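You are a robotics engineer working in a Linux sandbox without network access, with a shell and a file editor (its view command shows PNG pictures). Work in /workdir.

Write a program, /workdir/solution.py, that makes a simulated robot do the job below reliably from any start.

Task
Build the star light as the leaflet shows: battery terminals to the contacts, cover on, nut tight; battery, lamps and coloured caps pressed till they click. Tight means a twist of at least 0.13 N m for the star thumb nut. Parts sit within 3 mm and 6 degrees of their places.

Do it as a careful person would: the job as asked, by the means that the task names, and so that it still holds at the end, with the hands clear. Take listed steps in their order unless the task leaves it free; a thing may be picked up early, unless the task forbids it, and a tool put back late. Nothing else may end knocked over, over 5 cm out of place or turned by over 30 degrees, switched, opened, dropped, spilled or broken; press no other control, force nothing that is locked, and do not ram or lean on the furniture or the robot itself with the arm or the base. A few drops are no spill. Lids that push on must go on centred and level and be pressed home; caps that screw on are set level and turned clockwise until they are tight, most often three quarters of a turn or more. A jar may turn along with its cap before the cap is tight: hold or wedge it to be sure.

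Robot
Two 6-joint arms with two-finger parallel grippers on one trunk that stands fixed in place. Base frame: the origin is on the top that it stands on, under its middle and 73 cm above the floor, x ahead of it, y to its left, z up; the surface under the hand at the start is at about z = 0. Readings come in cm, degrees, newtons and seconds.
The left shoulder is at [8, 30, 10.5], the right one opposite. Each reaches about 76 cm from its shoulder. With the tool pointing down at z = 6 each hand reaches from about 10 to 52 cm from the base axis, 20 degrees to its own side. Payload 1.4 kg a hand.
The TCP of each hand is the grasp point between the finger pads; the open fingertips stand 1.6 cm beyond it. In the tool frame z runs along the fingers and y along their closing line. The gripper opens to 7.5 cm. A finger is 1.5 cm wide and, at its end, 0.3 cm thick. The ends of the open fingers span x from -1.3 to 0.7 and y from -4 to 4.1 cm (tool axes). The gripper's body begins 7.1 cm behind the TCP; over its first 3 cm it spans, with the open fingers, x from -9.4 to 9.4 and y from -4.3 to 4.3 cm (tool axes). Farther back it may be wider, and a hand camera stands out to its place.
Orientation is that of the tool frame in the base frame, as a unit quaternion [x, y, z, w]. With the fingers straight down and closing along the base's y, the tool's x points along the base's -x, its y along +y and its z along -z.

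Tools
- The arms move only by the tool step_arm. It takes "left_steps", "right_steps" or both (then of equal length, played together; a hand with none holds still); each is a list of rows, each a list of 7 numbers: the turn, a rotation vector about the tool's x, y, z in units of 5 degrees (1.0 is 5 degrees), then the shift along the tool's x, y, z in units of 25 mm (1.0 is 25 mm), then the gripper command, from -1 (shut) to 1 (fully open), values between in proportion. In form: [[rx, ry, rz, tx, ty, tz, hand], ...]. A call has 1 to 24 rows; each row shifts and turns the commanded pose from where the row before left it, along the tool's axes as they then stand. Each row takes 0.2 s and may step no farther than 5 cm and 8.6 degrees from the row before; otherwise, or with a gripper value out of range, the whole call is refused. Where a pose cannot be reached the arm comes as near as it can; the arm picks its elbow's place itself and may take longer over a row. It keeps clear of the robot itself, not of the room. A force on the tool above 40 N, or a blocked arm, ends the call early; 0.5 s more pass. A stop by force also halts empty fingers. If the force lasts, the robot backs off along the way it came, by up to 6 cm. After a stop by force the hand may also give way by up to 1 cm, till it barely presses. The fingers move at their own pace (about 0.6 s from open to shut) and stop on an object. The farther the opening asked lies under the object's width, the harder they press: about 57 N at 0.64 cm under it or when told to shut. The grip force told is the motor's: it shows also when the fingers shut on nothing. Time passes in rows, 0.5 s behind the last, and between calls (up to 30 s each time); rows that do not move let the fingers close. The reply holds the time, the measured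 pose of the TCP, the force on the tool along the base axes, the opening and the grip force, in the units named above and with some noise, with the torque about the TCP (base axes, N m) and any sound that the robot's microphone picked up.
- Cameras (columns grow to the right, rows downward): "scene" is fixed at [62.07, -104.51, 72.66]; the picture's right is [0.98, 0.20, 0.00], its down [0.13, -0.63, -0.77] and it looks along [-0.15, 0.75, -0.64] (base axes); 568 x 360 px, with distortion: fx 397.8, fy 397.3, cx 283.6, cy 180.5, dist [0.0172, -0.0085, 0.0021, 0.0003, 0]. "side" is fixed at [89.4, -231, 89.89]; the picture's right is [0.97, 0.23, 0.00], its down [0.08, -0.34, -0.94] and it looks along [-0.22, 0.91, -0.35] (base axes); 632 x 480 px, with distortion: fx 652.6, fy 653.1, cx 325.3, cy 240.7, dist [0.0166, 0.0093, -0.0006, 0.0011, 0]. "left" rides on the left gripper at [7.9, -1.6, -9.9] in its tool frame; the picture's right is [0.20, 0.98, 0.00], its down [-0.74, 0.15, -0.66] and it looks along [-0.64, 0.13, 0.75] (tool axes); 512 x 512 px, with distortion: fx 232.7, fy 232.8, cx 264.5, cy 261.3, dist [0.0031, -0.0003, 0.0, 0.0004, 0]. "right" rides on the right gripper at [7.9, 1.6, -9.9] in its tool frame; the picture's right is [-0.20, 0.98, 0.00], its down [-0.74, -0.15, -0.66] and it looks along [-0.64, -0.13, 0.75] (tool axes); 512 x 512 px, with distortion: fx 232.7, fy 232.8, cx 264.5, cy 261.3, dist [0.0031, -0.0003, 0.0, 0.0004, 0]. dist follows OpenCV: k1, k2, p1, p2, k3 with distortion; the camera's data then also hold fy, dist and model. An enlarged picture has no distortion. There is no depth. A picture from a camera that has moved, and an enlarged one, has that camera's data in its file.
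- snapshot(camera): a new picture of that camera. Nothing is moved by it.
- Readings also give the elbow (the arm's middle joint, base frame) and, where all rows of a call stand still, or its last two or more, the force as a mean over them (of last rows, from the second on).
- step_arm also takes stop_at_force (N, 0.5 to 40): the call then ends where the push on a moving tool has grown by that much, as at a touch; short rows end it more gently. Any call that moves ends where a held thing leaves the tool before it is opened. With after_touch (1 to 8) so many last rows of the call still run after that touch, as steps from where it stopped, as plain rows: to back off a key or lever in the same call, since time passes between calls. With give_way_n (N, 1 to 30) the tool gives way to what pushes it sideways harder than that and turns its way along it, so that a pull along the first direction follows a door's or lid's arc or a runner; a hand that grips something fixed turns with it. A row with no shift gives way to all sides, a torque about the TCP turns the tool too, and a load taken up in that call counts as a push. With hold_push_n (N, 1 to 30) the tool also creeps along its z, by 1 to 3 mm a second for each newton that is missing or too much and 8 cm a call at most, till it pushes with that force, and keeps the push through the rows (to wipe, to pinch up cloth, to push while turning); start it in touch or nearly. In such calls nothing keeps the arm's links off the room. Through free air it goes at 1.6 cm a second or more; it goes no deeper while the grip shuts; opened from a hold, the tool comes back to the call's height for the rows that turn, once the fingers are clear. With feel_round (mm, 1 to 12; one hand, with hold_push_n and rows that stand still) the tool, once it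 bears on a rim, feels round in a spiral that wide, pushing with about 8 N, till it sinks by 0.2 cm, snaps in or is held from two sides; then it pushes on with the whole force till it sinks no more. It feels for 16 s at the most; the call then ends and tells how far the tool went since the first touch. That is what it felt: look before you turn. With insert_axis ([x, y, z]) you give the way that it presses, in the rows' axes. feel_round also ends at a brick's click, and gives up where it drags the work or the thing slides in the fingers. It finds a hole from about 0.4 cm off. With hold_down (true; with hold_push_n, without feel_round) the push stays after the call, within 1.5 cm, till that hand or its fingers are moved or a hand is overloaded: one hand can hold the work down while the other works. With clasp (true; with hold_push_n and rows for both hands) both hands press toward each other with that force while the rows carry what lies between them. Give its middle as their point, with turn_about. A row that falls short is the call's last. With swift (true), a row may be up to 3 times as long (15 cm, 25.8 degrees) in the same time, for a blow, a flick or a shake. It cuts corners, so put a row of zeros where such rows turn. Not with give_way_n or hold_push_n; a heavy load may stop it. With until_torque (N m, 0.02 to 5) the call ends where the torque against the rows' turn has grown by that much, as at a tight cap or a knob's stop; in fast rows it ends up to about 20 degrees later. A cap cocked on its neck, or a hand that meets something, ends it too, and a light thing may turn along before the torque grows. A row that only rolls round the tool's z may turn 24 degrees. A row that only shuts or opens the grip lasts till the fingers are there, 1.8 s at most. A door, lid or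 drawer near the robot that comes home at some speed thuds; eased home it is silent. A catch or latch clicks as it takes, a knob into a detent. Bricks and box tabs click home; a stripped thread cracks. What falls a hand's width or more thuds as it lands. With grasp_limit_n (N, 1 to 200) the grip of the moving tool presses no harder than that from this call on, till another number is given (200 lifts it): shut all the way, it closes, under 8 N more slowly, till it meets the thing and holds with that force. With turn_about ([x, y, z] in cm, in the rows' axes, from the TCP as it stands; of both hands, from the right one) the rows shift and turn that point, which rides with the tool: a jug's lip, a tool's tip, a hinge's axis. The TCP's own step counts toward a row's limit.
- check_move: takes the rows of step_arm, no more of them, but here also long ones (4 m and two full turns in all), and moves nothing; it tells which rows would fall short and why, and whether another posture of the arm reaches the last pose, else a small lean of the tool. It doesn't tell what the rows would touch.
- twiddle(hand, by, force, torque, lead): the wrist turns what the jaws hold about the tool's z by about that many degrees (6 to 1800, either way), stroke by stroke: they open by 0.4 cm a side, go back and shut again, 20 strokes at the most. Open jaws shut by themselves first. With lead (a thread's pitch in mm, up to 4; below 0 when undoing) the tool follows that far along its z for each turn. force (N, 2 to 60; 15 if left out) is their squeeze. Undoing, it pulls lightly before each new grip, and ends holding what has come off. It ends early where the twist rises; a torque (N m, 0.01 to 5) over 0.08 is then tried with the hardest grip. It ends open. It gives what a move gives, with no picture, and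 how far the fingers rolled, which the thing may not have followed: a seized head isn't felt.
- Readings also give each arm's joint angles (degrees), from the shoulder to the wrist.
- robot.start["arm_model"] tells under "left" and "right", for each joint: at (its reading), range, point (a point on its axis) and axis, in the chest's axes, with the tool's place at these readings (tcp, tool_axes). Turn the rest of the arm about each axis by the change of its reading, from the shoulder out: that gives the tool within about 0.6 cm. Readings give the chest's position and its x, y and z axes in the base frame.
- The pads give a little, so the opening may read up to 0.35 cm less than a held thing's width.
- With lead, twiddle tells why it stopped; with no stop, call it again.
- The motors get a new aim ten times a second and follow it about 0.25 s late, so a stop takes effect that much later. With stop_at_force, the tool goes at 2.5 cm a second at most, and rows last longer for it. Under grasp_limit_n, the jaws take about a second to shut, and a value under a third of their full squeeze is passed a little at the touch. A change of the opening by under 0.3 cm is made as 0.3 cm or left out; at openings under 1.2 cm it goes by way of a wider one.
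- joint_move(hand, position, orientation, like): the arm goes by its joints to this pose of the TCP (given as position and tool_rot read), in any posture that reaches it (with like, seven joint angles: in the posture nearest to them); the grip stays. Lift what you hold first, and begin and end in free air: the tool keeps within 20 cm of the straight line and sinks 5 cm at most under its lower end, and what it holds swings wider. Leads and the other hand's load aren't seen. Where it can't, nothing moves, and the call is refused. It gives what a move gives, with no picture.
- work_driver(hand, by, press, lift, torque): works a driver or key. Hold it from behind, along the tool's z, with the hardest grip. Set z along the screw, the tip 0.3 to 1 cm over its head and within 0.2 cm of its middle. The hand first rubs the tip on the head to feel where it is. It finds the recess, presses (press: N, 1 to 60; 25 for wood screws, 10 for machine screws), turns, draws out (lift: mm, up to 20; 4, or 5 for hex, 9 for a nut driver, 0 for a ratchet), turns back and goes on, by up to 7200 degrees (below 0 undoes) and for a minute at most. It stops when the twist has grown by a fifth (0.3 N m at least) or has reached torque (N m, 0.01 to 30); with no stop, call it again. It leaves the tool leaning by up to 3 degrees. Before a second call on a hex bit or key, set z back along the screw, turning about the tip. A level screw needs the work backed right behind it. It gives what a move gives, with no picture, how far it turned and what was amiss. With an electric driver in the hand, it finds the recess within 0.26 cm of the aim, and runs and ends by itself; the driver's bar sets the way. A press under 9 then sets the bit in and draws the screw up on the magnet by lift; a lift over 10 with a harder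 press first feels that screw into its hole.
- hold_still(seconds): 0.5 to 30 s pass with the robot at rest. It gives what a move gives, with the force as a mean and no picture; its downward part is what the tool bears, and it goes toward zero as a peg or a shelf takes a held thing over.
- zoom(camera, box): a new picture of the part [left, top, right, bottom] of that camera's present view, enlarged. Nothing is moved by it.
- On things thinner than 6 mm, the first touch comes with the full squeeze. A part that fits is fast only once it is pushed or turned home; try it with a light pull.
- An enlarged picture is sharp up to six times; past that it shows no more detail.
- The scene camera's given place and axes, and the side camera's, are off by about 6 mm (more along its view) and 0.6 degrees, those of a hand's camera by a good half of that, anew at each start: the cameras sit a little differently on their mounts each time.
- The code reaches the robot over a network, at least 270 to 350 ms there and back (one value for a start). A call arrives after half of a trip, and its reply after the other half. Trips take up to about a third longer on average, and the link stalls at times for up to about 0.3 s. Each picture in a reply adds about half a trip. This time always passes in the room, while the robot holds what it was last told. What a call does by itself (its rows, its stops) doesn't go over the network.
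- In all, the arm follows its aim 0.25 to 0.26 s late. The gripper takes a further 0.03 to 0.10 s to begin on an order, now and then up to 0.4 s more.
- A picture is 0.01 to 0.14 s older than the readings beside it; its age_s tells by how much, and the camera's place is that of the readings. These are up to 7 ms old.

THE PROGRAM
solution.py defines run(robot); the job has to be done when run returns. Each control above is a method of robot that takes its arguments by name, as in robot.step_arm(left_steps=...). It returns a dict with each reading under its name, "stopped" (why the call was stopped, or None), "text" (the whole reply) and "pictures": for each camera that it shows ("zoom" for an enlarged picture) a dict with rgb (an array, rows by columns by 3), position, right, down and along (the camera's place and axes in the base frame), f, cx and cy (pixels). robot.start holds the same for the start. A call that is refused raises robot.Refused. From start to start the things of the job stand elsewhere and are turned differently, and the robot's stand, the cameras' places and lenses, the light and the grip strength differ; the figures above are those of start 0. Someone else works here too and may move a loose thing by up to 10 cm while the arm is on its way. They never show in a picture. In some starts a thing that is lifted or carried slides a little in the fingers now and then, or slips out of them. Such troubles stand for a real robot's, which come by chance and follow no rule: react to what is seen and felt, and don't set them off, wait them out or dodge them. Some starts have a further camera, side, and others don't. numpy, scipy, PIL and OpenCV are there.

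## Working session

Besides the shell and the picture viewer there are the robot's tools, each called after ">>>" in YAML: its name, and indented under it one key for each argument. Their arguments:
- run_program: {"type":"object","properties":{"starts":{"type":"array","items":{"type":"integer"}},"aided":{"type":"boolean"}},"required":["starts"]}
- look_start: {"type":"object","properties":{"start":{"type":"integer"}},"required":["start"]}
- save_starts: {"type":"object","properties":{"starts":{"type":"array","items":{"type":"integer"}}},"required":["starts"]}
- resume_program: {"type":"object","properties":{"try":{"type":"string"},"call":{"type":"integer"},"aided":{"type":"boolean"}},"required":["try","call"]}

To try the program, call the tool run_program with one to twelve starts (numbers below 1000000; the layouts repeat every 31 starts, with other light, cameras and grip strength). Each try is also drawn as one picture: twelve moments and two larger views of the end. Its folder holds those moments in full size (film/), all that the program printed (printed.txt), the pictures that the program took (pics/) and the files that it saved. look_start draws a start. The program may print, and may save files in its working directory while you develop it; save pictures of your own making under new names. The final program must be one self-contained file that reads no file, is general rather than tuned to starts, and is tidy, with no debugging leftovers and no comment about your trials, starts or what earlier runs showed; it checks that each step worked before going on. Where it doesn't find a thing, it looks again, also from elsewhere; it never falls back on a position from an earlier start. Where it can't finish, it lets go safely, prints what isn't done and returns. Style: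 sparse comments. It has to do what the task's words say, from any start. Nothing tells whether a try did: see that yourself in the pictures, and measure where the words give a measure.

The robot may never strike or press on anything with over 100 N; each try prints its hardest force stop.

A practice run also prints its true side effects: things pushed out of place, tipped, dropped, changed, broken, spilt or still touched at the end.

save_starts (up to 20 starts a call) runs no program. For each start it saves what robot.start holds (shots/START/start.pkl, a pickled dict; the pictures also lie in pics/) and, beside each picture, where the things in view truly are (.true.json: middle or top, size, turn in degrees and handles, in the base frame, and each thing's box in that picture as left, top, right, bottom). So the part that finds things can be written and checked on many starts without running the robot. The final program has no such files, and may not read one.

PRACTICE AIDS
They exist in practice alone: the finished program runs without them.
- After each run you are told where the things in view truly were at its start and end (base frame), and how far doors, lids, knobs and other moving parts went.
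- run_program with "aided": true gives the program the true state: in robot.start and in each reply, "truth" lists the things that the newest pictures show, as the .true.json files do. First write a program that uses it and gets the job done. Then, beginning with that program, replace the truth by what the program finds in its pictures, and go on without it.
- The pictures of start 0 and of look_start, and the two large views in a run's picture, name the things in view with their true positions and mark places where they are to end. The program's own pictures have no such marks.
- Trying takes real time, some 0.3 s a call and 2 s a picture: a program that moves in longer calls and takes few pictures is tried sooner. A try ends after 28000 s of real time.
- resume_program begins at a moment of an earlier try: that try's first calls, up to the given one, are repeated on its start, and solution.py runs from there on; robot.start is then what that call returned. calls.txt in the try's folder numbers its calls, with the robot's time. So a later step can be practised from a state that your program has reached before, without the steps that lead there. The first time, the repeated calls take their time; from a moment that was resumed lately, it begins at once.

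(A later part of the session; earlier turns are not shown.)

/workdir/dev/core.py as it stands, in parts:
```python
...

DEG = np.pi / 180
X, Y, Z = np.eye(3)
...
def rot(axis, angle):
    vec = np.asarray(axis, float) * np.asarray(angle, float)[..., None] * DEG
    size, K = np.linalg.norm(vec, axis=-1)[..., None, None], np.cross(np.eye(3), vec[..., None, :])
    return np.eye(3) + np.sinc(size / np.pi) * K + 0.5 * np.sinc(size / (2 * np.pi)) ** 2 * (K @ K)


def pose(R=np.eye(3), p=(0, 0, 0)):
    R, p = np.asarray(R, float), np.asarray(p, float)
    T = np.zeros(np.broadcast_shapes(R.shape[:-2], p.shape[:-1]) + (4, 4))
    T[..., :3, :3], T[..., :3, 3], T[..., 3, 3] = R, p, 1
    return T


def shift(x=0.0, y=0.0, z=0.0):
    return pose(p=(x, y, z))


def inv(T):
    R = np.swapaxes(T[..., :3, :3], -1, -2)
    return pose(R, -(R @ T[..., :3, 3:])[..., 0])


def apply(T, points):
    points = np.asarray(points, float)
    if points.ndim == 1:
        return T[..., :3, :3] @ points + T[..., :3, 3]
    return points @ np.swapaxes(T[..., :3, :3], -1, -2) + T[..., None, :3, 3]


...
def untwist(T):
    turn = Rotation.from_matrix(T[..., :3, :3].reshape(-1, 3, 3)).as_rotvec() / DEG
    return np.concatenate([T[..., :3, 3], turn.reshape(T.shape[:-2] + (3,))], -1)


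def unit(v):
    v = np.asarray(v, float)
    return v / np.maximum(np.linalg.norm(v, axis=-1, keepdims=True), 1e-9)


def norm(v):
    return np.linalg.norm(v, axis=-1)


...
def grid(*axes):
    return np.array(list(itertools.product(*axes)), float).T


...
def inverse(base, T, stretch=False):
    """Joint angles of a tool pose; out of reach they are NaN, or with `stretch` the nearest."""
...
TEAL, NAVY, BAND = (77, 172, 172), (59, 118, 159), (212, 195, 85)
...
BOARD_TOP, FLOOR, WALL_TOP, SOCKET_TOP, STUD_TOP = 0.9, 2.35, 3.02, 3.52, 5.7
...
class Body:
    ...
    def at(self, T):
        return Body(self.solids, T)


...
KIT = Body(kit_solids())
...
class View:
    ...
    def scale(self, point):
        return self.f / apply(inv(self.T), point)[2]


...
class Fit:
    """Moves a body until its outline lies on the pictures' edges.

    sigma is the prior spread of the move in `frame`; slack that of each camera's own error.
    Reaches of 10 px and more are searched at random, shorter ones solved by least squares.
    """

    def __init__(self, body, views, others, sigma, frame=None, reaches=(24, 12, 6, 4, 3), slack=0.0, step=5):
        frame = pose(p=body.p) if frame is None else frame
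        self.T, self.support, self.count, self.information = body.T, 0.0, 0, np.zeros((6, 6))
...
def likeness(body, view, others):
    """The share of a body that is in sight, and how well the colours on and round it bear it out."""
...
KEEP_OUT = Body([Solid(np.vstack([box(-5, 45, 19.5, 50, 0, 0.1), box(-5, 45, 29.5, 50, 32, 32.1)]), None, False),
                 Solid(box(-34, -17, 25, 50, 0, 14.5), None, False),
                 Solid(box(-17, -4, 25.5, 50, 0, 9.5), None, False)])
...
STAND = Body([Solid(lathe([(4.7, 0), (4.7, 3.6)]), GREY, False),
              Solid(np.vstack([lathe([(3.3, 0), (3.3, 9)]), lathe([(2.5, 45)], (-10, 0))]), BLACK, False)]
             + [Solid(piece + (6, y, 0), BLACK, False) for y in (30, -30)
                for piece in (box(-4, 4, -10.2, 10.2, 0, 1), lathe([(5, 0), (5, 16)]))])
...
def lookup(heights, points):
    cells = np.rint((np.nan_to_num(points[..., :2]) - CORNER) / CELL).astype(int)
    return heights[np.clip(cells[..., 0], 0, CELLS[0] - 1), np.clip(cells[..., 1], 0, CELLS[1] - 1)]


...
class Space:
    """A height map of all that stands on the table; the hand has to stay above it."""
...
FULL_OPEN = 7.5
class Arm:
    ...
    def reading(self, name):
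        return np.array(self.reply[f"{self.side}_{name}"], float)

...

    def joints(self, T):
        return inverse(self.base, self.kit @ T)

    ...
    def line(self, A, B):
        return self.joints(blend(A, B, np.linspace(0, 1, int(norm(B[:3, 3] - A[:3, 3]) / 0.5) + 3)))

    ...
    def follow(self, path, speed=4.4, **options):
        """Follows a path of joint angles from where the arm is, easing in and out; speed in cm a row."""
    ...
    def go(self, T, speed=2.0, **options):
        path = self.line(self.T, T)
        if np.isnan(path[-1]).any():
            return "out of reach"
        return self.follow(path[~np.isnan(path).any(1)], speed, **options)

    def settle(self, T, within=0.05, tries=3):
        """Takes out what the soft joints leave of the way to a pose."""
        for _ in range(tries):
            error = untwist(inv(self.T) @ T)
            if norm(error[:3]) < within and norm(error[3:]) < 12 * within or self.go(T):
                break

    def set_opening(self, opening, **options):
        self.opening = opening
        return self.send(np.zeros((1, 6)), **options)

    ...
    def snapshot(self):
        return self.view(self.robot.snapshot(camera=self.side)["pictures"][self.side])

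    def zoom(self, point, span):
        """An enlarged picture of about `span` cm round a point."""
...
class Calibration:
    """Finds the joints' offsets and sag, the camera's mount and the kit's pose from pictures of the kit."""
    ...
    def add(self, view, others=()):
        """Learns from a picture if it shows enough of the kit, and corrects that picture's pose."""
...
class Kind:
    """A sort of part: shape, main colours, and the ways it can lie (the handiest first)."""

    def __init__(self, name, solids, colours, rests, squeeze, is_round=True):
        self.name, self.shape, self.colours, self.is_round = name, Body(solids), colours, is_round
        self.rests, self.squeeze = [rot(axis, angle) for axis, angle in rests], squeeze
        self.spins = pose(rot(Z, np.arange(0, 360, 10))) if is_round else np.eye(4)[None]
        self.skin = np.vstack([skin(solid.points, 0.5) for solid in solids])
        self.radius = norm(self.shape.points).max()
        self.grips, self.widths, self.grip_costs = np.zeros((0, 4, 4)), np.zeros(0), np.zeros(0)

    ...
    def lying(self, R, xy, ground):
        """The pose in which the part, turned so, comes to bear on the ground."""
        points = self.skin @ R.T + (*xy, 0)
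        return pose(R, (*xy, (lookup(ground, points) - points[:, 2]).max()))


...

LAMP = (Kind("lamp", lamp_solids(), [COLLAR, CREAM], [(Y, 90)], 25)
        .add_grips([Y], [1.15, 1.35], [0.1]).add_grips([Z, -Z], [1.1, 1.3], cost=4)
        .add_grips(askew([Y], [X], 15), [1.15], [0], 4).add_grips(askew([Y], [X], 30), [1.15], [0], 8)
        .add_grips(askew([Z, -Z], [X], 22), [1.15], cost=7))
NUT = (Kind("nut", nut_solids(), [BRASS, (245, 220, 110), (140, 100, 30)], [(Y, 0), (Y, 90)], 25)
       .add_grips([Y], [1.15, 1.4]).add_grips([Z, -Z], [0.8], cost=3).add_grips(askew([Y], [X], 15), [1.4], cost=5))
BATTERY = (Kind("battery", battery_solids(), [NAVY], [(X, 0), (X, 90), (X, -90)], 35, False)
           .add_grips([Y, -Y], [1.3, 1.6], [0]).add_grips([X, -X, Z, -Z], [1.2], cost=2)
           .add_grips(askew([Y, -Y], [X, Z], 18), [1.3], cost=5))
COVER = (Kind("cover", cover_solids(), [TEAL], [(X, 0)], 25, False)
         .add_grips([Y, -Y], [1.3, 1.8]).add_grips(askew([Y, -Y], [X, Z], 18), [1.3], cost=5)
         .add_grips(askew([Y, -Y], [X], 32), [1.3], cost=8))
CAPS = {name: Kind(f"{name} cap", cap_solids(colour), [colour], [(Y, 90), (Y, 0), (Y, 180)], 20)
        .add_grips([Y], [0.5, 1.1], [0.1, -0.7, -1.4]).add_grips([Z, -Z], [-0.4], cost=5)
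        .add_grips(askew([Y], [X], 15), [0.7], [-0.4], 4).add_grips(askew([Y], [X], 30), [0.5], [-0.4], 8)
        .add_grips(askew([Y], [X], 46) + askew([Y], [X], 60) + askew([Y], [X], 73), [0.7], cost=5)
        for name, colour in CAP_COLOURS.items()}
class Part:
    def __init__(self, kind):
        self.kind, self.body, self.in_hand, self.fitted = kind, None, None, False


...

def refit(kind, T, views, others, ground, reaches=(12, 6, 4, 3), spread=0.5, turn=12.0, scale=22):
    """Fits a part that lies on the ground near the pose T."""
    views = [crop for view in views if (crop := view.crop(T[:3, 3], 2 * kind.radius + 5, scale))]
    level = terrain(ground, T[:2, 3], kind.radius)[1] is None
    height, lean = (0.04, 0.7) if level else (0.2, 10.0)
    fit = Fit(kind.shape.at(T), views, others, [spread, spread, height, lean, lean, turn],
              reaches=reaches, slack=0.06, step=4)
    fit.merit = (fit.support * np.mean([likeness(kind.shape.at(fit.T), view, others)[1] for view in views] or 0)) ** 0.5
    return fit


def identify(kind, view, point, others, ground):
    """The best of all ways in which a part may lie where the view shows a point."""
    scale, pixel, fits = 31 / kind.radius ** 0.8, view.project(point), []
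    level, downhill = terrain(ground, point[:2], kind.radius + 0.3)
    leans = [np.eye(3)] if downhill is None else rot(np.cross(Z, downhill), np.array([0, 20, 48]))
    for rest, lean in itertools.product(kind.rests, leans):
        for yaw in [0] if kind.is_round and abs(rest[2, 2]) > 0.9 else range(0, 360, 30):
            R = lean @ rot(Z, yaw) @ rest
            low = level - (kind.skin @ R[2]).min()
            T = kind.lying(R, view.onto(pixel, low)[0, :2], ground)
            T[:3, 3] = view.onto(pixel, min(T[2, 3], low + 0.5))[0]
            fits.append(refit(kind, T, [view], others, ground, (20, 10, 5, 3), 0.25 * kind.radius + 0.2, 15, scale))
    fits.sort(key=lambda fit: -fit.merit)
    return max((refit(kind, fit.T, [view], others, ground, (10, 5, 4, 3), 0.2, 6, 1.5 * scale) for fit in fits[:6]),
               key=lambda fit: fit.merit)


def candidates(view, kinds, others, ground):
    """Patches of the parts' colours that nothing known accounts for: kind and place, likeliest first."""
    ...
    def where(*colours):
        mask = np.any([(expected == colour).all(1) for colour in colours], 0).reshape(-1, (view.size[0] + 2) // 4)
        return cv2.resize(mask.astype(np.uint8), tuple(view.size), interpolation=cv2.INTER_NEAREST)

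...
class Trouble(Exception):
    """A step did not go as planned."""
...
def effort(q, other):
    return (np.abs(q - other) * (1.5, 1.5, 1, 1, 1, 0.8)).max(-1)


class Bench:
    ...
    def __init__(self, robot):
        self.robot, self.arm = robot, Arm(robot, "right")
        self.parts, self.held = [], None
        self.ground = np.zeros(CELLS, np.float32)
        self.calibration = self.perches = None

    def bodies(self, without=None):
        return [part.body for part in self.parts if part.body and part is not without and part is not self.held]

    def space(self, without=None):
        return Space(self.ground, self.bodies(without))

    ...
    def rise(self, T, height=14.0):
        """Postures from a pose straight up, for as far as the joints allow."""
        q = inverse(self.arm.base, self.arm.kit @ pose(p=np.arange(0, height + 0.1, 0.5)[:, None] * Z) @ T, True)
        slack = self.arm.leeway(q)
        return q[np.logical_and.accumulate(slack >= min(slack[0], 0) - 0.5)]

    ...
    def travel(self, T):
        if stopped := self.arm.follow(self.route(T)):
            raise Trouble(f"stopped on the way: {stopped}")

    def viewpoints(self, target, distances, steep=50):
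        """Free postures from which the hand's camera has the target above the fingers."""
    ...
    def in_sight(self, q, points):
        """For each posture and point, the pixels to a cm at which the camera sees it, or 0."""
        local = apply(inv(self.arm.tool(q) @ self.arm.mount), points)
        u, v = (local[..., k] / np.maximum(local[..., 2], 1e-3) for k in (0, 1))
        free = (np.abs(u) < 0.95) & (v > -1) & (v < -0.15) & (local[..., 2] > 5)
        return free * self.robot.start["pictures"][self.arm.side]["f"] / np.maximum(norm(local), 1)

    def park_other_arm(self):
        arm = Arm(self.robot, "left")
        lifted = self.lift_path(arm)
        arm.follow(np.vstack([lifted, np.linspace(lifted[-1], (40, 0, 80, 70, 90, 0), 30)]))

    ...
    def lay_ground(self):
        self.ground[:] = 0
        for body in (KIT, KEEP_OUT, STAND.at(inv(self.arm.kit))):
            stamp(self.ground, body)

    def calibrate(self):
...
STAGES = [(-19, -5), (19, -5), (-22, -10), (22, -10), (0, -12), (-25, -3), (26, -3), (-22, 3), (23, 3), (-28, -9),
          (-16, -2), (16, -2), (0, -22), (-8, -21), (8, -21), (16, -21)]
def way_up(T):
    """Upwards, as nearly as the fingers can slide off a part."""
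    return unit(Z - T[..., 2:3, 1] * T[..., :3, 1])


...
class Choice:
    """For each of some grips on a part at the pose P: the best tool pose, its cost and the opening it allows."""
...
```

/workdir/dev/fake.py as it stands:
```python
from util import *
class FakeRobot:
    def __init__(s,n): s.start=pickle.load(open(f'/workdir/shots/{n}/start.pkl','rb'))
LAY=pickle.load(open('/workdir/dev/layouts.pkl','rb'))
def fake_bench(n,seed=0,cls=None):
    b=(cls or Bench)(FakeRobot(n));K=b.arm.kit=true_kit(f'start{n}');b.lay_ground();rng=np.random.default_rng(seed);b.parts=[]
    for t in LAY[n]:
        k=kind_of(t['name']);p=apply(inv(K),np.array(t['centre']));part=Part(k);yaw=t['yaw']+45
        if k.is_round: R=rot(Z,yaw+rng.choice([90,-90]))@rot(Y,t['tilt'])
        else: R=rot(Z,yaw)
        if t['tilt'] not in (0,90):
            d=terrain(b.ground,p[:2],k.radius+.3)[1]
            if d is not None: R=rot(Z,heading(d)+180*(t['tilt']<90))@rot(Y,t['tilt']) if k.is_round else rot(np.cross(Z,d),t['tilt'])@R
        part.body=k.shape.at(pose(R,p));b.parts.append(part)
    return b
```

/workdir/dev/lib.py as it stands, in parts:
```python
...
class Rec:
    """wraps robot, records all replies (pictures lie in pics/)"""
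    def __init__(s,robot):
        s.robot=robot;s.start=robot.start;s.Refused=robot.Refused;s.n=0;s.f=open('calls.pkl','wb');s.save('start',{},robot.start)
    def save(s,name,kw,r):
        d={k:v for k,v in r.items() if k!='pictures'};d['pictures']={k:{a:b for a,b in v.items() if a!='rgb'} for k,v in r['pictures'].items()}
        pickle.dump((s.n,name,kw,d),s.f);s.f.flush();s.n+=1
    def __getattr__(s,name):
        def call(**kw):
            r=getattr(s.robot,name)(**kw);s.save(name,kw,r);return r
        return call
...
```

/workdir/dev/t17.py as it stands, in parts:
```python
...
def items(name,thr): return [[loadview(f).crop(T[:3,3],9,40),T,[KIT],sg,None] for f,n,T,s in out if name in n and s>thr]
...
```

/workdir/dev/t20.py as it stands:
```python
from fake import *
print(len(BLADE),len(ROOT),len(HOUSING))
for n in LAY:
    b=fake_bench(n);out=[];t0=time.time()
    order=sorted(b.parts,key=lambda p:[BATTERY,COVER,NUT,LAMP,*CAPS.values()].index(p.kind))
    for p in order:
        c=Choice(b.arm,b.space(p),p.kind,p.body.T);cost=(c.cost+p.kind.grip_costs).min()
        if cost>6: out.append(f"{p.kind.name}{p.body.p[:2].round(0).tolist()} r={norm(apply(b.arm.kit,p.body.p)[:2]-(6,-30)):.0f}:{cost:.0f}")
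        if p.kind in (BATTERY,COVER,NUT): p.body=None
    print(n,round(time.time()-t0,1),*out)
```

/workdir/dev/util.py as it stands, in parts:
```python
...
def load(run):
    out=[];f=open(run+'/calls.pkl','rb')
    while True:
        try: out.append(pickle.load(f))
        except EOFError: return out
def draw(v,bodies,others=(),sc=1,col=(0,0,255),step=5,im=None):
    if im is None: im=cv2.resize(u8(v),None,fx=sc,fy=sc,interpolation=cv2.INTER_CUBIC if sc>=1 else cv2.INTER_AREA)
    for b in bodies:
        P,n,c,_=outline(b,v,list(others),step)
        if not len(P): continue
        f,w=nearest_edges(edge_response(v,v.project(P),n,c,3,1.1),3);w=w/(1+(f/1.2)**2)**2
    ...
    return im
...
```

```bash
cd /workdir && export OMP_NUM_THREADS=1
python3 - <<'E'
s=open('src/f_parts.py').read()
s=s.replace('''    """A sort of part: shape, main colours, and the ways it can lie (the handiest first)."""''','''    """A sort of part: shape, main colours, and the ways it can lie, each with the turnings-over it then needs."""''')
s=s.replace("self.rests, self.squeeze = [rot(axis, angle) for axis, angle in rests], squeeze","self.rests, self.squeeze = [(rot(axis, angle), turns) for axis, angle, turns in rests], squeeze")
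s=s.replace("[(Y, 90)], 25","[(Y, 90, 0)], 25").replace("[(Y, 0), (Y, 90)], 25","[(Y, 0, 0), (Y, 90, 1)], 25").replace("[(X, 0), (X, 90), (X, -90)]","[(X, 0, 0), (X, 90, 1), (X, -90, 1)]").replace("[TEAL], [(X, 0)]","[TEAL], [(X, 0, 0)]").replace("[(Y, 90), (Y, 0), (Y, 180)]","[(Y, 90, 0), (Y, 0, 0), (Y, 180, 1)]")
s=s.replace("for rest, lean in itertools.product(kind.rests, leans):","for (rest, _), lean in itertools.product(kind.rests, leans):")
s=s.replace('''        self.kind, self.body, self.in_hand, self.fitted = kind, None, None, False
''','''        self.kind, self.body, self.in_hand, self.fitted, self.last_seen = kind, None, None, False, None

    def put(self, T):
        flip = rot(X, 180 * (self.kind is NUT and T[2, 2] < 0))
        self.body, self.last_seen = self.kind.shape.at(T @ pose(flip)), T[:3, 3]
''')
s=s.replace('''    fit.merit = (fit.support * np.mean([likeness(kind.shape.at(fit.T), view, others)[1] for view in views] or 0)) ** 0.5
    return fit
''','''    return rated(fit, kind, views, others)
''')
s=s.replace('''def refit(''','''def rated(fit, kind, views, others):
    agreement = np.mean([likeness(kind.shape.at(fit.T), view, others)[1] for view in views] or 0)
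    fit.kind, fit.merit = kind, (fit.support * agreement) ** 0.5
    return fit


def refit(''')
open('src/f_parts.py','w').write(s)

s=open('src/e_arm.py').read()
a=s.index('    def settle');b=s.index('    def set_opening')
s=s[:a]+'''    def aim(self, T, point, **options):
        """Takes a point of the tool to where it is at the pose T; a turn within the wrist's play is left out."""
        now = self.T
        if norm(untwist(inv(now) @ T)[3:]) < 1.3:
            T = pose(now[:3, :3], apply(T, point) - now[:3, :3] @ point)
        return self.go(T, **options)

    def miss(self, T, point):
        return apply(self.T, point) - apply(T, point)

'''+s[b:]
s=s.replace('''        path = self.line(self.T, T)
        if np.isnan(path[-1]).any():
            return "out of reach"
        return self.follow(path[~np.isnan(path).any(1)], speed, **options)''','''        return self.follow(self.line(self.T, T)[1:], speed, **options)''')
s=s.replace('''    def joints(self, T):
        return inverse(self.base, self.kit @ T)''','''    def joints(self, T, stretch=False):
        return inverse(self.base, self.kit @ T, stretch)''')
s=s.replace("/ 0.5) + 3)))","/ 0.5) + 3)), True)")
open('src/e_arm.py','w').write(s)

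s=open('src/g_bench.py').read()
s=s.replace("q = inverse(self.arm.base, self.arm.kit @ pose(p=np.arange(0, height + 0.1, 0.5)[:, None] * Z) @ T, True)","q = self.arm.joints(pose(p=np.arange(0, height + 0.1, 0.5)[:, None] * Z) @ T, True)")
s=s.replace('''        self.parts, self.held = [], None
''','''        self.parts = [Part(kind) for kind in (BATTERY, COVER, NUT, *[LAMP] * 5, *CAPS.values())]
''').replace("self.calibration = self.perches = None","self.held = self.calibration = self.perches = self.stand = None")
s=s.replace('''    def space(self''','''    def scenery(self, without=None):
        return [KIT, self.stand] + self.bodies(without)

    def space(self''')
s=s.replace('''        self.ground[:] = 0
        for body in (KIT, KEEP_OUT, STAND.at(inv(self.arm.kit))):''','''        self.ground[:], self.stand = 0, STAND.at(inv(self.arm.kit))
        for body in (KIT, KEEP_OUT, self.stand):''')
open('src/g_bench.py','w').write(s)
E
cat > src/i_find.py <<'E'
# ----------------------------------------------------------- finding parts

SPOTS = np.c_[grid(np.arange(-52, 55, 3), np.arange(-33, 24, 3)).T, np.ones(36 * 19)]
SURE = 0.36


class Finder(Bench):
    """Keeps track of where the loose parts lie."""

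    def loose(self):
        return [part for part in self.parts if part.body and not part.fitted and part is not self.held]

    def missing(self):
        return [part for part in self.parts if not part.body and part is not self.held]

    def close_up(self, kind, point):
        return self.arm.zoom(point, 2 * kind.radius + 5)

    def confirm(self, part):
        """Takes a close look at a part where it was last seen; forgets it if it is gone."""
        kind, others = part.kind, self.scenery(part)
        view = self.close_up(kind, part.body.p)
        fits = [refit(kind, part.body.T, [view], others, self.ground, (24, 12, 6, 4, 3), scale=55 / kind.radius ** 0.7),
                identify(kind, view, part.body.p, others, self.ground)]
        fit = refit(kind, max(fits, key=lambda fit: fit.merit).T, [view], others, self.ground, (6, 4, 3), 0.15, 4,
                    60 / kind.radius ** 0.6)
        log('confirm', kind.name, [round(f.merit, 2) for f in fits], round(fit.merit, 2), untwist(inv(part.body.T) @ fit.T), fit.T[:3, 3], fit.T[2, :3]); dump(view, 'confirm', [kind.shape.at(fit.T)], others)  #DBG
        part.body = None
        if fit.merit > SURE:
            part.put(fit.T)
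        return part.body is not None

    def examine(self, view, focus=None):
        """Checks the known parts against a picture, and looks closely at what may be a missing or moved one."""
        seen = []
        for part in self.loose():
            others = self.scenery(part)
            if view.scale(part.body.p) > 5.5 and likeness(part.body, view, others)[0] > 0.75:
                fit = refit(part.kind, part.body.T, [view], others, self.ground, (10, 5, 3), 0.3, 8, 14)
                if fit.merit > SURE and norm(fit.T[:3, 3] - part.body.p) < 0.7 or self.confirm(part):
                    seen.append(part)
        found, tried = candidates(view, {part.kind for part in self.parts}, self.scenery(), self.ground), []
        for kind, point in found:
            wanted = any(part.kind is kind for part in self.missing()) or focus is not None and norm(point - focus) < 9
            known = any(norm((point - part.body.p)[:2]) < part.kind.radius for part in self.parts if part.body)
            if not wanted or known or any(norm(point - other) < 1 for other in tried):
                continue
            if identify(kind, view, point, self.scenery(), self.ground).merit < 0.25:
                continue
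            tried.append(point)
            close = self.close_up(kind, point)
            fit = max((identify(rival, close, place, self.scenery(), self.ground) for rival, place in found
                       if norm(place - point) < 2.5), key=lambda fit: fit.merit)
            unseen = [part for part in self.missing() + self.loose() if part.kind is fit.kind and part not in seen]
            log('cand', kind.name, point, fit.kind.name, round(fit.merit, 2), len(unseen))  #DBG
            if unseen and fit.merit > SURE + 0.05 * (fit.kind is not LAMP):
                part = min(unseen, key=lambda part: norm(part.body.p - point) if part.body else 0)
                if not part.body or fit.merit > 0.55:
                    part.put(fit.T)
                    seen.append(part)
                    dump(close, 'found', [part.body], self.scenery(part))  #DBG

    def survey(self, enough, looks=16):
        """Looks round, from ever new places, until `enough` holds."""
        arm, times = self.arm, np.zeros(len(SPOTS))
        if self.lookouts is None:
            targets = [np.array([x, y, 1]) for x in (-34, -22, 0, 22, 36) for y in (-16, -4, 8, 16)]
            self.lookouts = np.vstack([self.viewpoints(target, (22, 27, 33), 42) for target in targets])
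        choices = self.lookouts[::len(self.lookouts) // 1500 + 1]
        sight = np.clip((self.in_sight(choices, SPOTS) - 5) / 2, 0, 1)
        steep = unit(apply(arm.tool(choices), arm.mount[:3, 3])[:, None] - SPOTS)[..., 2]
        sight *= np.clip((steep - 0.45) / 0.35, 0, 1)
        for _ in range(looks):
            if enough():
                return
            worth = sum(self.whereabouts(part) for part in self.missing()) * 0.25 ** times
            k = np.argmax(sight @ worth / (150 + effort(choices, arm.q)))
            self.travel(arm.tool(choices[k]))
            view = arm.snapshot()
            self.calibration.add(view, self.bodies())
            log('survey', choices[k], [p.kind.name for p in self.missing()])  #DBG
            self.examine(view)
            times += sight[k]
            sight[effort(choices, choices[k]) < 20] = 0

    @staticmethod
    def whereabouts(part):
        """How likely a missing part is to lie at each spot."""
        if part.last_seen is not None:
            weight = 1 / (1 + (norm((SPOTS - part.last_seen)[:, :2]) / 9) ** 4)
        else:
            off_mat = norm(np.maximum(np.abs(SPOTS[:, :2] - (0, 1)) - (34, 16), 0))
            weight = np.where(np.abs(SPOTS[:, 0]) > 15, 1, 0.15) / (1 + (off_mat / 8) ** 3)
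        return weight / weight.sum()
E
cat > src/j_handle.py <<'E'
# ---------------------------------------------------------- handling parts

class Handler(Finder):
    """Takes parts up, turns them over and sets them down."""

    def final_grips(self, kind):
        """The grips in which a part can be fitted."""
        down = kind.grips[:, 2, 2]
        return (kind.grip_costs < 1.9) & (down < (-0.999 if kind in (BATTERY, COVER, NUT) else -0.5))

    def cost_to_fit(self, kind, goals, space):
        return np.min([Choice(self.arm, space, kind, goal, self.final_grips(kind)).cost for goal in goals], 0)

    def stages(self, part, space):
        """Free places to set a part down on, the roomiest first."""
        spots = np.array(STAGES, float)
        level = lookup(self.ground, spots)
        room = [sum(space.room(np.r_[spot, z][None], radius) > -0.2 for radius in (2.6, 3.6, 5, 7))
                for spot, z in zip(spots, level)]
        way = norm(spots - part.last_seen[:2])
        order = np.argsort(way / 20 + np.arange(len(spots)) / 10 + (level < 0.5) - room)
        return [spots[k] for k in order if room[k] >= 2]

    def plan(self, part, goals):
        """The cost, tool pose and opening of the best grip, and whether the part can be fitted from it."""
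        arm, kind, space = self.arm, part.kind, self.space(part)
        here = Choice(arm, space, kind, part.body.T)
        direct = self.cost_to_fit(kind, goals, space)
        detour = np.full(len(direct), np.inf)
        if (here.cost + kind.grip_costs + direct).min() > 5:
            bare, wanted = Space(self.ground, []), np.isfinite(here.cost)
            for (rest, turns), yaw in itertools.product(kind.rests, (0, 120, 240)):
                P = kind.lying(rot(Z, yaw) @ rest, STAGES[-1], self.ground)
                detour = np.minimum(detour, 6 + 12 * turns + np.minimum(Choice(arm, bare, kind, P, wanted).cost, 10) / 2)
        total = here.cost + kind.grip_costs + np.minimum(direct, detour)
        k = np.argmin(total + np.nan_to_num(effort(arm.joints(here.T), arm.q)) / 50)
        return total[k], here.T[k], here.opening[k], kind.widths[k], direct[k] <= detour[k]

    def lower(self, T, point, heights=(2.2, 1.1, 0.5), within=0.07):
        """Comes down on a pose in steps, each of which corrects what the soft joints left."""
        arm, up = self.arm, way_up(T)
        for height in heights:
            if arm.aim(pose(p=height * up) @ T, point, stop_at_force=15):
                return False
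            log('  lower', height, arm.miss(T, point), untwist(inv(T) @ arm.T)[3:], arm.reading('ft_force'))  #DBG
        for _ in range(3):
            if norm(np.cross(arm.miss(T, point), up)) < within:
                break
            arm.aim(pose(p=heights[-1] * up) @ T, point, stop_at_force=15)
            log('  lower+', arm.miss(T, point), untwist(inv(T) @ arm.T)[3:])  #DBG
        return True

    def lift(self, height):
        T = self.arm.T
        return self.arm.go(pose(p=height * way_up(T)) @ T)

    def pick(self, part, goals):
        """Takes a part up; tells whether it can be fitted in this grip."""
        arm, kind = self.arm, part.kind
        cost, T, opening, width, direct = self.plan(part, goals)
        for _ in range(4):
            if not np.isfinite(cost):
                raise Trouble(f"no grip on the {kind.name}")
            arm.opening = min(opening + 1.5, FULL_OPEN)
            self.travel(pose(p=max(6.8 - T[2, 3] + 1.6 * -T[2, 2], 4) * way_up(T)) @ T)
            self.examine(arm.snapshot(), part.body.p)
            if not part.body or not self.confirm(part):
                raise Trouble(f"the {kind.name} has moved")
            before = T
            cost, T, opening, width, direct = self.plan(part, goals)
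            change = untwist(inv(before) @ T)
            log('plan', kind.name, round(cost, 1), 'open', opening, 'width', width, direct, 'tool z', T[:3, 2], 'y', T[:3, 1], change)  #DBG
            if np.isfinite(cost) and norm(change[:3]) < 1.5 and norm(change[3:]) < 20:
                break
        else:
            raise Trouble(f"no settled grip on the {kind.name}")
        arm.opening, pads = opening, np.array([0, 0, 1.1])
        if not self.lower(T, pads) or arm.aim(T, pads, stop_at_force=15) and arm.miss(T, pads)[2] > 0.3:
            raise Trouble(f"the fingers met something above the {kind.name}")
        log('  at grip', arm.miss(T, pads), untwist(inv(T) @ arm.T)[3:], arm.reading('ft_force'))  #DBG
        H = inv(arm.T) @ part.body.T
        H[1, 3] = (inv(T) @ part.body.T)[1, 3]
        arm.set_opening(0, grasp_limit_n=kind.squeeze)
        log('  closed', arm.width, width, arm.reading('grasp_force'), arm.miss(T, pads))  #DBG
        if not 1.0 < arm.width < width + 0.5:
            raise Trouble(f"the {kind.name} was not gripped")
        self.held, part.in_hand, part.body = part, H, None
        self.lift(4)
        self.look_in_hand()
        return direct

    def look_in_hand(self):
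        """Measures how the held part sits in the fingers."""
        arm, part = self.arm, self.held
        kind, others = part.kind, self.scenery()
        if arm.width < 0.9:
            raise Trouble(f"the {kind.name} slipped out")
        view = self.close_up(kind, apply(arm.T, part.in_hand[:3, 3]))
        tool = view.hand[0].T
        pads = tool @ shift(z=1)

        def fitted(T, reaches, spread, turn, scale):
            crop = view.crop(T[:3, 3], 2 * kind.radius + 4, scale / kind.radius ** 0.7)
            sigma = [spread, 0.1, spread, turn / 2, turn, turn / 2]
            return rated(Fit(kind.shape.at(T), [crop], others, sigma, pads, reaches, step=4), kind, [crop], others)

        start = tool @ part.in_hand
        fit = fitted(start, (20, 10, 6, 4, 3), 0.2, 6, 45)
        if fit.merit < 0.6:
            turns = [pads @ pose(rot(axis, angle)) @ inv(pads) @ start for axis in (X, Y, Z) for angle in (-25, 25)]
            fit = max([fit] + [fitted(T, (24, 12, 6, 4, 3), 0.5, 15, 35) for T in [start] + turns],
                      key=lambda fit: fit.merit)
            fit = fitted(fit.T, (6, 4, 3), 0.15, 4, 55)
        log('in hand', kind.name, round(fit.merit, 2), round(fit.support, 2), untwist(inv(tool) @ fit.T @ inv(part.in_hand)), 'at', (inv(tool) @ fit.T)[:3, 3], arm.width); dump(view, 'hand', [kind.shape.at(fit.T)], others)  #DBG
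        if fit.merit > 0.3:
            part.in_hand = inv(tool) @ fit.T
        return fit.merit > 0.3

    def holding_at(self, P, space):
        part = self.held
        return Choice(self.arm, space, part.kind, P, grips=inv(part.in_hand)[None], widths=np.array([self.arm.width]))

    def set_down(self, goals):
        """Lays the held part where the next grip on it is a good one."""
        arm, part, space = self.arm, self.held, self.space()
        kind, options = part.kind, []
        onward = self.cost_to_fit(kind, goals, space) + kind.grip_costs
        for rank, spot in enumerate(self.stages(part, space)[:6]):
            for rest, turns in kind.rests:
                for yaw in [0] if kind.is_round and abs(rest[2, 2]) > 0.9 else range(0, 360, 20):
                    P = shift(z=0.1) @ kind.lying(rot(Z, yaw) @ rest, spot, self.ground)
                    here = self.holding_at(P, space)
                    if np.isfinite(here.cost[0]):
                        after = (Choice(arm, space, kind, P, np.isfinite(onward)).cost + onward).min()
                        options.append((here.cost[0] + min(after, 15) + 12 * turns + rank / 2, P, here))
            if options and min(option[0] for option in options) < 7 + rank:
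                break
        if not options:
            raise Trouble(f"no place to set the {kind.name} down")
        cost, P, here = min(options, key=lambda option: option[0])
        log('set down', kind.name, round(cost, 1), P[:3, 3], P[2, :3], here.T[0][:3, 2])  #DBG
        self.travel(shift(z=2.5) @ here.T[0])
        self.lower(here.T[0], part.in_hand[:3, 3], (1.0,), 0.5)
        arm.aim(here.T[0], part.in_hand[:3, 3], stop_at_force=10)
        self.let_go(here.opening[0])
        part.put(shift(z=-0.1) @ P)

    def let_go(self, opening):
        self.arm.set_opening(min(opening, FULL_OPEN))
        self.held = None
        self.lift(4.5)
E
sed -i 's/self.held = self.calibration = self.perches = self.stand = None/self.held = self.calibration = self.perches = self.lookouts = self.stand = None/' src/g_bench.py
cat > build.py <<'E'
import glob,sys,re
src="\n\n".join(open(f).read().rstrip()+"\n" for f in sorted(glob.glob('/workdir/src/*.py')))
open('/workdir/dev/core.py','w').write(src.replace('DEG = np.pi / 180','from lib2 import log, dump\nDEG = np.pi / 180'))
clean="".join(l for l in src.splitlines(True) if '#DBG' not in l)
open('/workdir/dev/clean.py','w').write(clean)
if 'sol' in sys.argv: open('/workdir/solution.py','w').write(clean)
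E
cat > dev/lib2.py <<'E'
import sys,pickle,time,os
sys.path[:0]=['/workdir/dev']
import numpy as np
np.set_printoptions(suppress=True,linewidth=250,precision=2)
_log=None;REC=None
def log(*a):
    global _log
    if REC is None:
        if os.environ.get('V'): print(*a)
        return
    if _log is None: _log=open('log.txt','w')
    print(f'[{REC.n-1} {REC.clock:.0f}s]',*a,file=_log,flush=True)
def dump(v,name,bodies,others):
    if REC is None: return
    import cv2,util
    im=util.draw(v,bodies,others,1,step=6);cv2.imwrite(f'd{REC.n-1:04d}_{name}.jpg',im)
    pickle.dump(dict(T=v.T,f=v.f,centre=v.centre,tool=v.hand[0].T,gap=REC.gap,gain=REC.bench.arm.gain,bodies=[b.T for b in bodies],parts=[(p.kind.name,p.body and p.body.T) for p in REC.bench.parts]),open(f'd{REC.n-1:04d}_{name}.pkl','wb'))
class Rec:
    """wraps robot, records all replies (pictures lie in pics/)"""
    def __init__(s,robot):
        global REC
        REC=s;s.robot=robot;s.start=robot.start;s.Refused=robot.Refused;s.n=0;s.f=open('calls.pkl','wb');s.clock=0;s.gap=7.5;s.save('start',{},robot.start)
    def save(s,name,kw,r):
        d={k:v for k,v in r.items() if k!='pictures'};d['pictures']={k:{a:b for a,b in v.items() if a!='rgb'} for k,v in r.get('pictures',{}).items()}
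        pickle.dump((s.n,name,kw,d),s.f);s.f.flush();s.n+=1;s.last=r;s.clock=r.get('clock',s.clock);s.gap=r.get('right_grip_width',s.gap)
        if r.get('stopped'): log('   STOP',name,r['stopped'])
        for k,v in r.items():
            if 'sound' in k or 'hear' in k or 'micro' in k: log('   SOUND',k,v)
    def __getattr__(s,name):
        def call(**kw):
            r=getattr(s.robot,name)(**kw);s.save(name,kw,r);return r
        return call
def checkpoint(b,tag=''):
    a,c=b.arm,b.calibration
    st=dict(n=REC.n,start=REC.start,arm={k:v for k,v in vars(a).items() if k not in('robot',)},cal={k:v for k,v in vars(c).items() if k!='arm'},
        parts=[{k:(v.T if k=='body' and v else v) for k,v in vars(p).items() if k!='kind'} for p in b.parts],held=b.held and b.parts.index(b.held),perches=b.perches,lookouts=b.lookouts)
    st['start']={**REC.start,'pictures':{k:{**v,'rgb':np.zeros(v['rgb'].shape[:2]+(0,),np.uint8)} for k,v in REC.start['pictures'].items()}}
    pickle.dump(st,open(f'cp{REC.n-1}.pkl','wb'));log('CHECKPOINT',tag)
def restore(robot,cls,path):
    import core
    st=pickle.load(open(path,'rb'));r=Rec(robot);r.start=st['start'];r.n=st['n'];b=r.bench=cls(r);vars(b.arm).update(st['arm'])
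    b.calibration=core.Calibration.__new__(core.Calibration);vars(b.calibration).update(st['cal'],arm=b.arm)
    for p,d in zip(b.parts,st['parts']):
        vars(p).update(d);p.body=None if d['body'] is None else p.kind.shape.at(d['body'])
    b.held=None if st['held'] is None else b.parts[st['held']];b.perches=st['perches'];b.lookouts=st['lookouts'];b.lay_ground()
    return b
E
python3 build.py && cat > solution.py <<'E'
import sys; sys.path.insert(0,'/workdir/dev')
from lib2 import *
from core import *
def run(robot):
    robot=Rec(robot);b=robot.bench=Handler(robot);arm=b.arm
    b.park_other_arm();b.calibrate()
    b.survey(lambda: not b.missing())
    for p in b.parts: log(p.kind.name,p.body and apply(arm.kit,p.body.p))
    checkpoint(b,'surveyed')
    part=b.parts[0];goal=shift(-0.95,0,FLOOR+0.85)
    for _ in range(3):
        if b.pick(part,[goal]): break
        b.set_down([goal])
    T=b.holding_at(goal,b.space()).T[0];b.travel(shift(z=4)@T);b.look_in_hand()
    checkpoint(b,'battery above')
E
cd dev && python3 - <<'E'
from fake import *
b=fake_bench(0,cls=Handler)
for p in b.parts:
    t0=time.time();goal={BATTERY:shift(-0.95,0,3.2),COVER:shift(0,0,3.5),NUT:shift(2.8,0,6.4),LAMP:shift(0,8.83,4.1)}.get(p.kind,shift(0,8.83,4.7))
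    r=b.plan(p,[goal]);print(p.kind.name,round(r[0],1),r[1][:3,2],r[2:],round(time.time()-t0,2))
E
```

```text
cover -0.0 [ 0. -0. -1.] (np.float64(5.6), np.float64(4.0), np.True_) 0.06
battery 6.1 [-0.21 -0.16 -0.97] (np.float64(4.140000000000001), np.float64(2.54), np.False_) 0.11
nut 1.1 [-0. -0. -1.] (np.float64(3.356), np.float64(2.356), np.True_) 0.15
lamp 6.1 [-0.25 -0.08 -0.97] (np.float64(3.16), np.float64(1.56), np.False_) 0.36
red cap 3.7 [ 0.3   0.71 -0.64] (np.float64(5.43), np.float64(3.83), np.True_) 0.29
lamp 6.1 [-0.2   0.16 -0.97] (np.float64(3.16), np.float64(1.56), np.False_) 0.41
green cap 11.7 [ 0.48  0.52 -0.71] (np.float64(6.71628667527515), np.float64(5.11628667527515), np.False_) 0.34
lamp 6.1 [-0.22 -0.13 -0.97] (np.float64(3.16), np.float64(1.56), np.False_) 0.32
yellow cap 3.7 [ 0.66  0.39 -0.64] (np.float64(5.43), np.float64(3.83), np.True_) 0.25
lamp 6.0 [ 0.  0. -1.] (np.float64(3.16), np.float64(1.56), np.False_) 0.35
blue cap 3.7 [ 0.59 -0.49 -0.64] (np.float64(5.43), np.float64(3.83), np.True_) 0.46
lamp 7.1 [ 0.26  0.43 -0.87] (np.float64(3.16), np.float64(1.56), np.False_) 0.21
pink cap 7.4 [ 0.5   0.15 -0.85] (np.float64(5.43), np.float64(3.83), np.False_) 0.39
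```

>>> run_program:
  starts: [7,12,20]

```text
start 7: the program ran to its end; ended at 116 s after 61 calls; force stops 0; side effects: wk battery is still touched; picture: runs/010_start7/film.png
truly, at the start (base frame, cm): star battery cover middle [20.0, 7.6, 2.0], turned -64.0 degrees; block battery middle [22.5, -4.2, 1.8], turned 49.0 degrees; star thumb nut middle [17.4, -12.6, 1.6], turned 95.0 degrees; push-in lamp middle [7.4, 0.8, 0.8], turned -49.0 degrees; red lamp cap middle [63.1, -45.4, 2.8], turned 158.0 degrees; push-in lamp middle [12.2, -8.4, 1.7], turned 126.0 degrees; green lamp cap middle [55.3, -33.3, 2.8], turned 83.0 degrees; push-in lamp middle [17.1, -3.8, 1.7], turned 59.0 degrees; yellow lamp cap middle [63.4, -32.8, 2.8], turned 121.0 degrees; push-in lamp middle [21.8, -10.5, 1.7], turned 30.0 degrees; blue lamp cap middle [70.9, -34.8, 2.8], turned 175.0 degrees; push-in lamp middle [26.1, 9.0, 1.7], turned -45.0 degrees; pink lamp cap middle [53.1, -43.2, 2.8], turned 29.0 degrees; star light case middle [43.6, -17.2, 3.3], turned -45.0 degrees; star light kit board middle [43.3, -17.5, 1.1], turned -45.0 degrees; kraft party bag middle [46.3, 19.4, 5.9]
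truly, at the end (base frame, cm): star battery cover middle [20.0, 7.6, 2.0], turned -64.0 degrees; block battery middle [41.5, -17.9, 6.6], turned -43.0 degrees; star thumb nut middle [17.4, -12.6, 1.6], turned 95.0 degrees; push-in lamp middle [7.4, 0.8, 0.8], turned -49.0 degrees; red lamp cap middle [63.1, -45.4, 2.8], turned 157.0 degrees; push-in lamp middle [12.2, -8.4, 1.7], turned 126.0 degrees; green lamp cap middle [55.3, -33.3, 2.8], turned 83.0 degrees; push-in lamp middle [17.1, -3.8, 1.7], turned 59.0 degrees; yellow lamp cap middle [63.4, -32.8, 2.8], turned 121.0 degrees; push-in lamp middle [21.8, -10.5, 1.7], turned 30.0 degrees; blue lamp cap middle [70.9, -34.8, 2.8], turned 175.0 degrees; push-in lamp middle [26.1, 9.0, 1.7], turned -45.0 degrees; pink lamp cap middle [53.1, -43.2, 2.8], turned 29.0 degrees; star light case middle [43.6, -17.2, 3.3], turned -45.0 degrees; star light kit board middle [43.3, -17.5, 1.1], turned -45.0 degrees; favour box middle [10.5, 58.1, 3.3], turned 50.0 degrees
truly, parts that move: car drawer slides from 0 (shut) to 375 (open) mm: 0 at the start, 0 to 0 on the way, 0 at the end

start 12: the program ran to its end; ended at 88 s after 46 calls; force stops 0; side effects: wk battery is still touched; picture: runs/010_start12/film.png
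truly, at the start (base frame, cm): star battery cover middle [15.2, 0.8, 2.1], turned 72.0 degrees; block battery middle [22.2, -7.4, 1.8], turned -49.0 degrees; star thumb nut middle [19.7, -13.1, 1.6], turned -80.0 degrees; push-in lamp middle [33.2, 16.7, 0.8], turned 45.0 degrees; red lamp cap middle [48.0, -41.5, 2.8], turned 78.0 degrees; push-in lamp middle [23.1, 7.3, 1.7], turned -137.0 degrees; green lamp cap middle [63.1, -29.6, 2.8], turned 39.0 degrees; push-in lamp middle [29.6, 5.8, 1.7], turned -11.0 degrees; yellow lamp cap middle [67.4, -39.5, 2.8], turned -153.0 degrees; push-in lamp middle [16.7, -7.6, 1.7], turned -111.0 degrees; blue lamp cap middle [56.1, -34.0, 2.8], turned 170.0 degrees; push-in lamp middle [23.6, -2.9, 1.7], turned -22.0 degrees; pink lamp cap middle [71.2, -31.6, 2.8], turned 1.0 degrees; kraft party bag middle [45.4, 22.3, 5.9]; star light case middle [43.6, -17.2, 3.3], turned -45.0 degrees; star light kit board middle [43.3, -17.5, 1.1], turned -45.0 degrees
truly, at the end (base frame, cm): star battery cover middle [15.2, 0.8, 2.1], turned 72.0 degrees; block battery middle [41.5, -17.6, 7.8], turned -47.0 degrees; star thumb nut middle [19.7, -13.1, 1.6], turned -80.0 degrees; push-in lamp middle [33.2, 16.7, 0.8], turned 45.0 degrees; red lamp cap middle [48.0, -41.5, 2.8], turned 78.0 degrees; push-in lamp middle [23.1, 7.2, 1.7], turned -135.0 degrees; green lamp cap middle [63.1, -29.6, 2.8], turned 39.0 degrees; push-in lamp middle [29.7, 5.8, 1.7], turned -12.0 degrees; yellow lamp cap middle [67.4, -39.5, 2.8], turned -153.0 degrees; push-in lamp middle [16.6, -7.7, 1.7], turned -110.0 degrees; blue lamp cap middle [56.1, -34.0, 2.8], turned 170.0 degrees; push-in lamp middle [23.6, -2.9, 1.7], turned -22.0 degrees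; pink lamp cap middle [71.2, -31.6, 2.8], turned 1.0 degrees; star light case middle [43.6, -17.2, 3.3], turned -45.0 degrees; star light kit board middle [43.3, -17.5, 1.1], turned -45.0 degrees; favour jar lid middle [57.6, 8.1, 8.1], turned 135.0 degrees

start 20: the program crashed; ended at 70 s after 37 calls; force stops 0; side effects: none; picture: runs/010_start20/film.png
truly, at the start (base frame, cm): star battery cover middle [21.1, -2.7, 2.1], turned -69.0 degrees; block battery middle [21.3, 9.9, 1.5], turned -57.0 degrees; star thumb nut middle [19.9, -12.8, 1.6], turned -132.0 degrees; push-in lamp middle [14.4, -10.2, 1.7], turned -61.0 degrees; red lamp cap middle [64.4, -28.8, 2.8], turned 166.0 degrees; push-in lamp middle [26.6, 10.4, 1.7], turned -55.0 degrees; green lamp cap middle [75.0, -45.9, 1.9], turned 48.0 degrees; push-in lamp middle [29.9, -4.4, 1.7], turned 28.0 degrees; yellow lamp cap middle [72.9, -32.6, 2.8], turned -81.0 degrees; push-in lamp middle [6.4, 0.1, 0.8], turned 156.0 degrees; blue lamp cap middle [56.5, -43.3, 2.8], turned -61.0 degrees; push-in lamp middle [17.6, -7.4, 1.7], turned -22.0 degrees; pink lamp cap middle [48.5, -42.3, 2.8], turned 161.0 degrees; kraft party bag middle [43.3, 20.9, 5.9]; star light case middle [43.6, -17.2, 3.3], turned -45.0 degrees; star light kit board middle [43.3, -17.5, 1.1], turned -45.0 degrees
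truly, at the end (base frame, cm): star battery cover middle [21.1, -2.7, 2.1], turned -69.0 degrees; block battery middle [21.3, 9.9, 1.5], turned -57.0 degrees; star thumb nut middle [19.9, -12.8, 1.6], turned -132.0 degrees; push-in lamp middle [14.4, -10.2, 1.7], turned -61.0 degrees; red lamp cap middle [64.4, -28.8, 2.8], turned 166.0 degrees; push-in lamp middle [26.6, 10.4, 1.7], turned -55.0 degrees; green lamp cap middle [75.0, -45.9, 1.9], turned 48.0 degrees; push-in lamp middle [29.9, -4.4, 1.7], turned 28.0 degrees; yellow lamp cap middle [72.9, -32.6, 2.8], turned -81.0 degrees; push-in lamp middle [6.4, 0.1, 0.8], turned 156.0 degrees; blue lamp cap middle [56.5, -43.3, 2.8], turned -61.0 degrees; push-in lamp middle [17.6, -7.4, 1.7], turned -22.0 degrees; pink lamp cap middle [48.5, -42.3, 2.8], turned 161.0 degrees; kraft party bag middle [43.3, 20.9, 5.9]; star light kit board middle [43.3, -17.5, 1.1], turned -45.0 degrees; star light case middle [43.6, -17.2, 3.3], turned -45.0 degrees
Traceback (most recent call last):
  File "solution.py", line 12, in run
    if b.pick(part,[goal]): break
       ~~~~~~^^^^^^^^^^^^^
  File "/workdir/dev/core.py", line 1293, in pick
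    self.travel(pose(p=max(6.8 - T[2, 3] + 1.6 * -T[2, 2], 4) * way_up(T)) @ T)
    ~~~~~~~~~~~^^^^^^^^^^^^^^^^^^^^^^^^^^^^^^^^^^^^^^^^^^^^^^^^^^^^^^^^^^^^^^^^
  File "/workdir/dev/core.py", line 1021, in travel
    if stopped := self.arm.follow(self.route(T)):
                                  ~~~~~~~~~~^^^
  File "/workdir/dev/core.py", line 1018, in route
    raise Trouble("no free way")
core.Trouble: no free way
```

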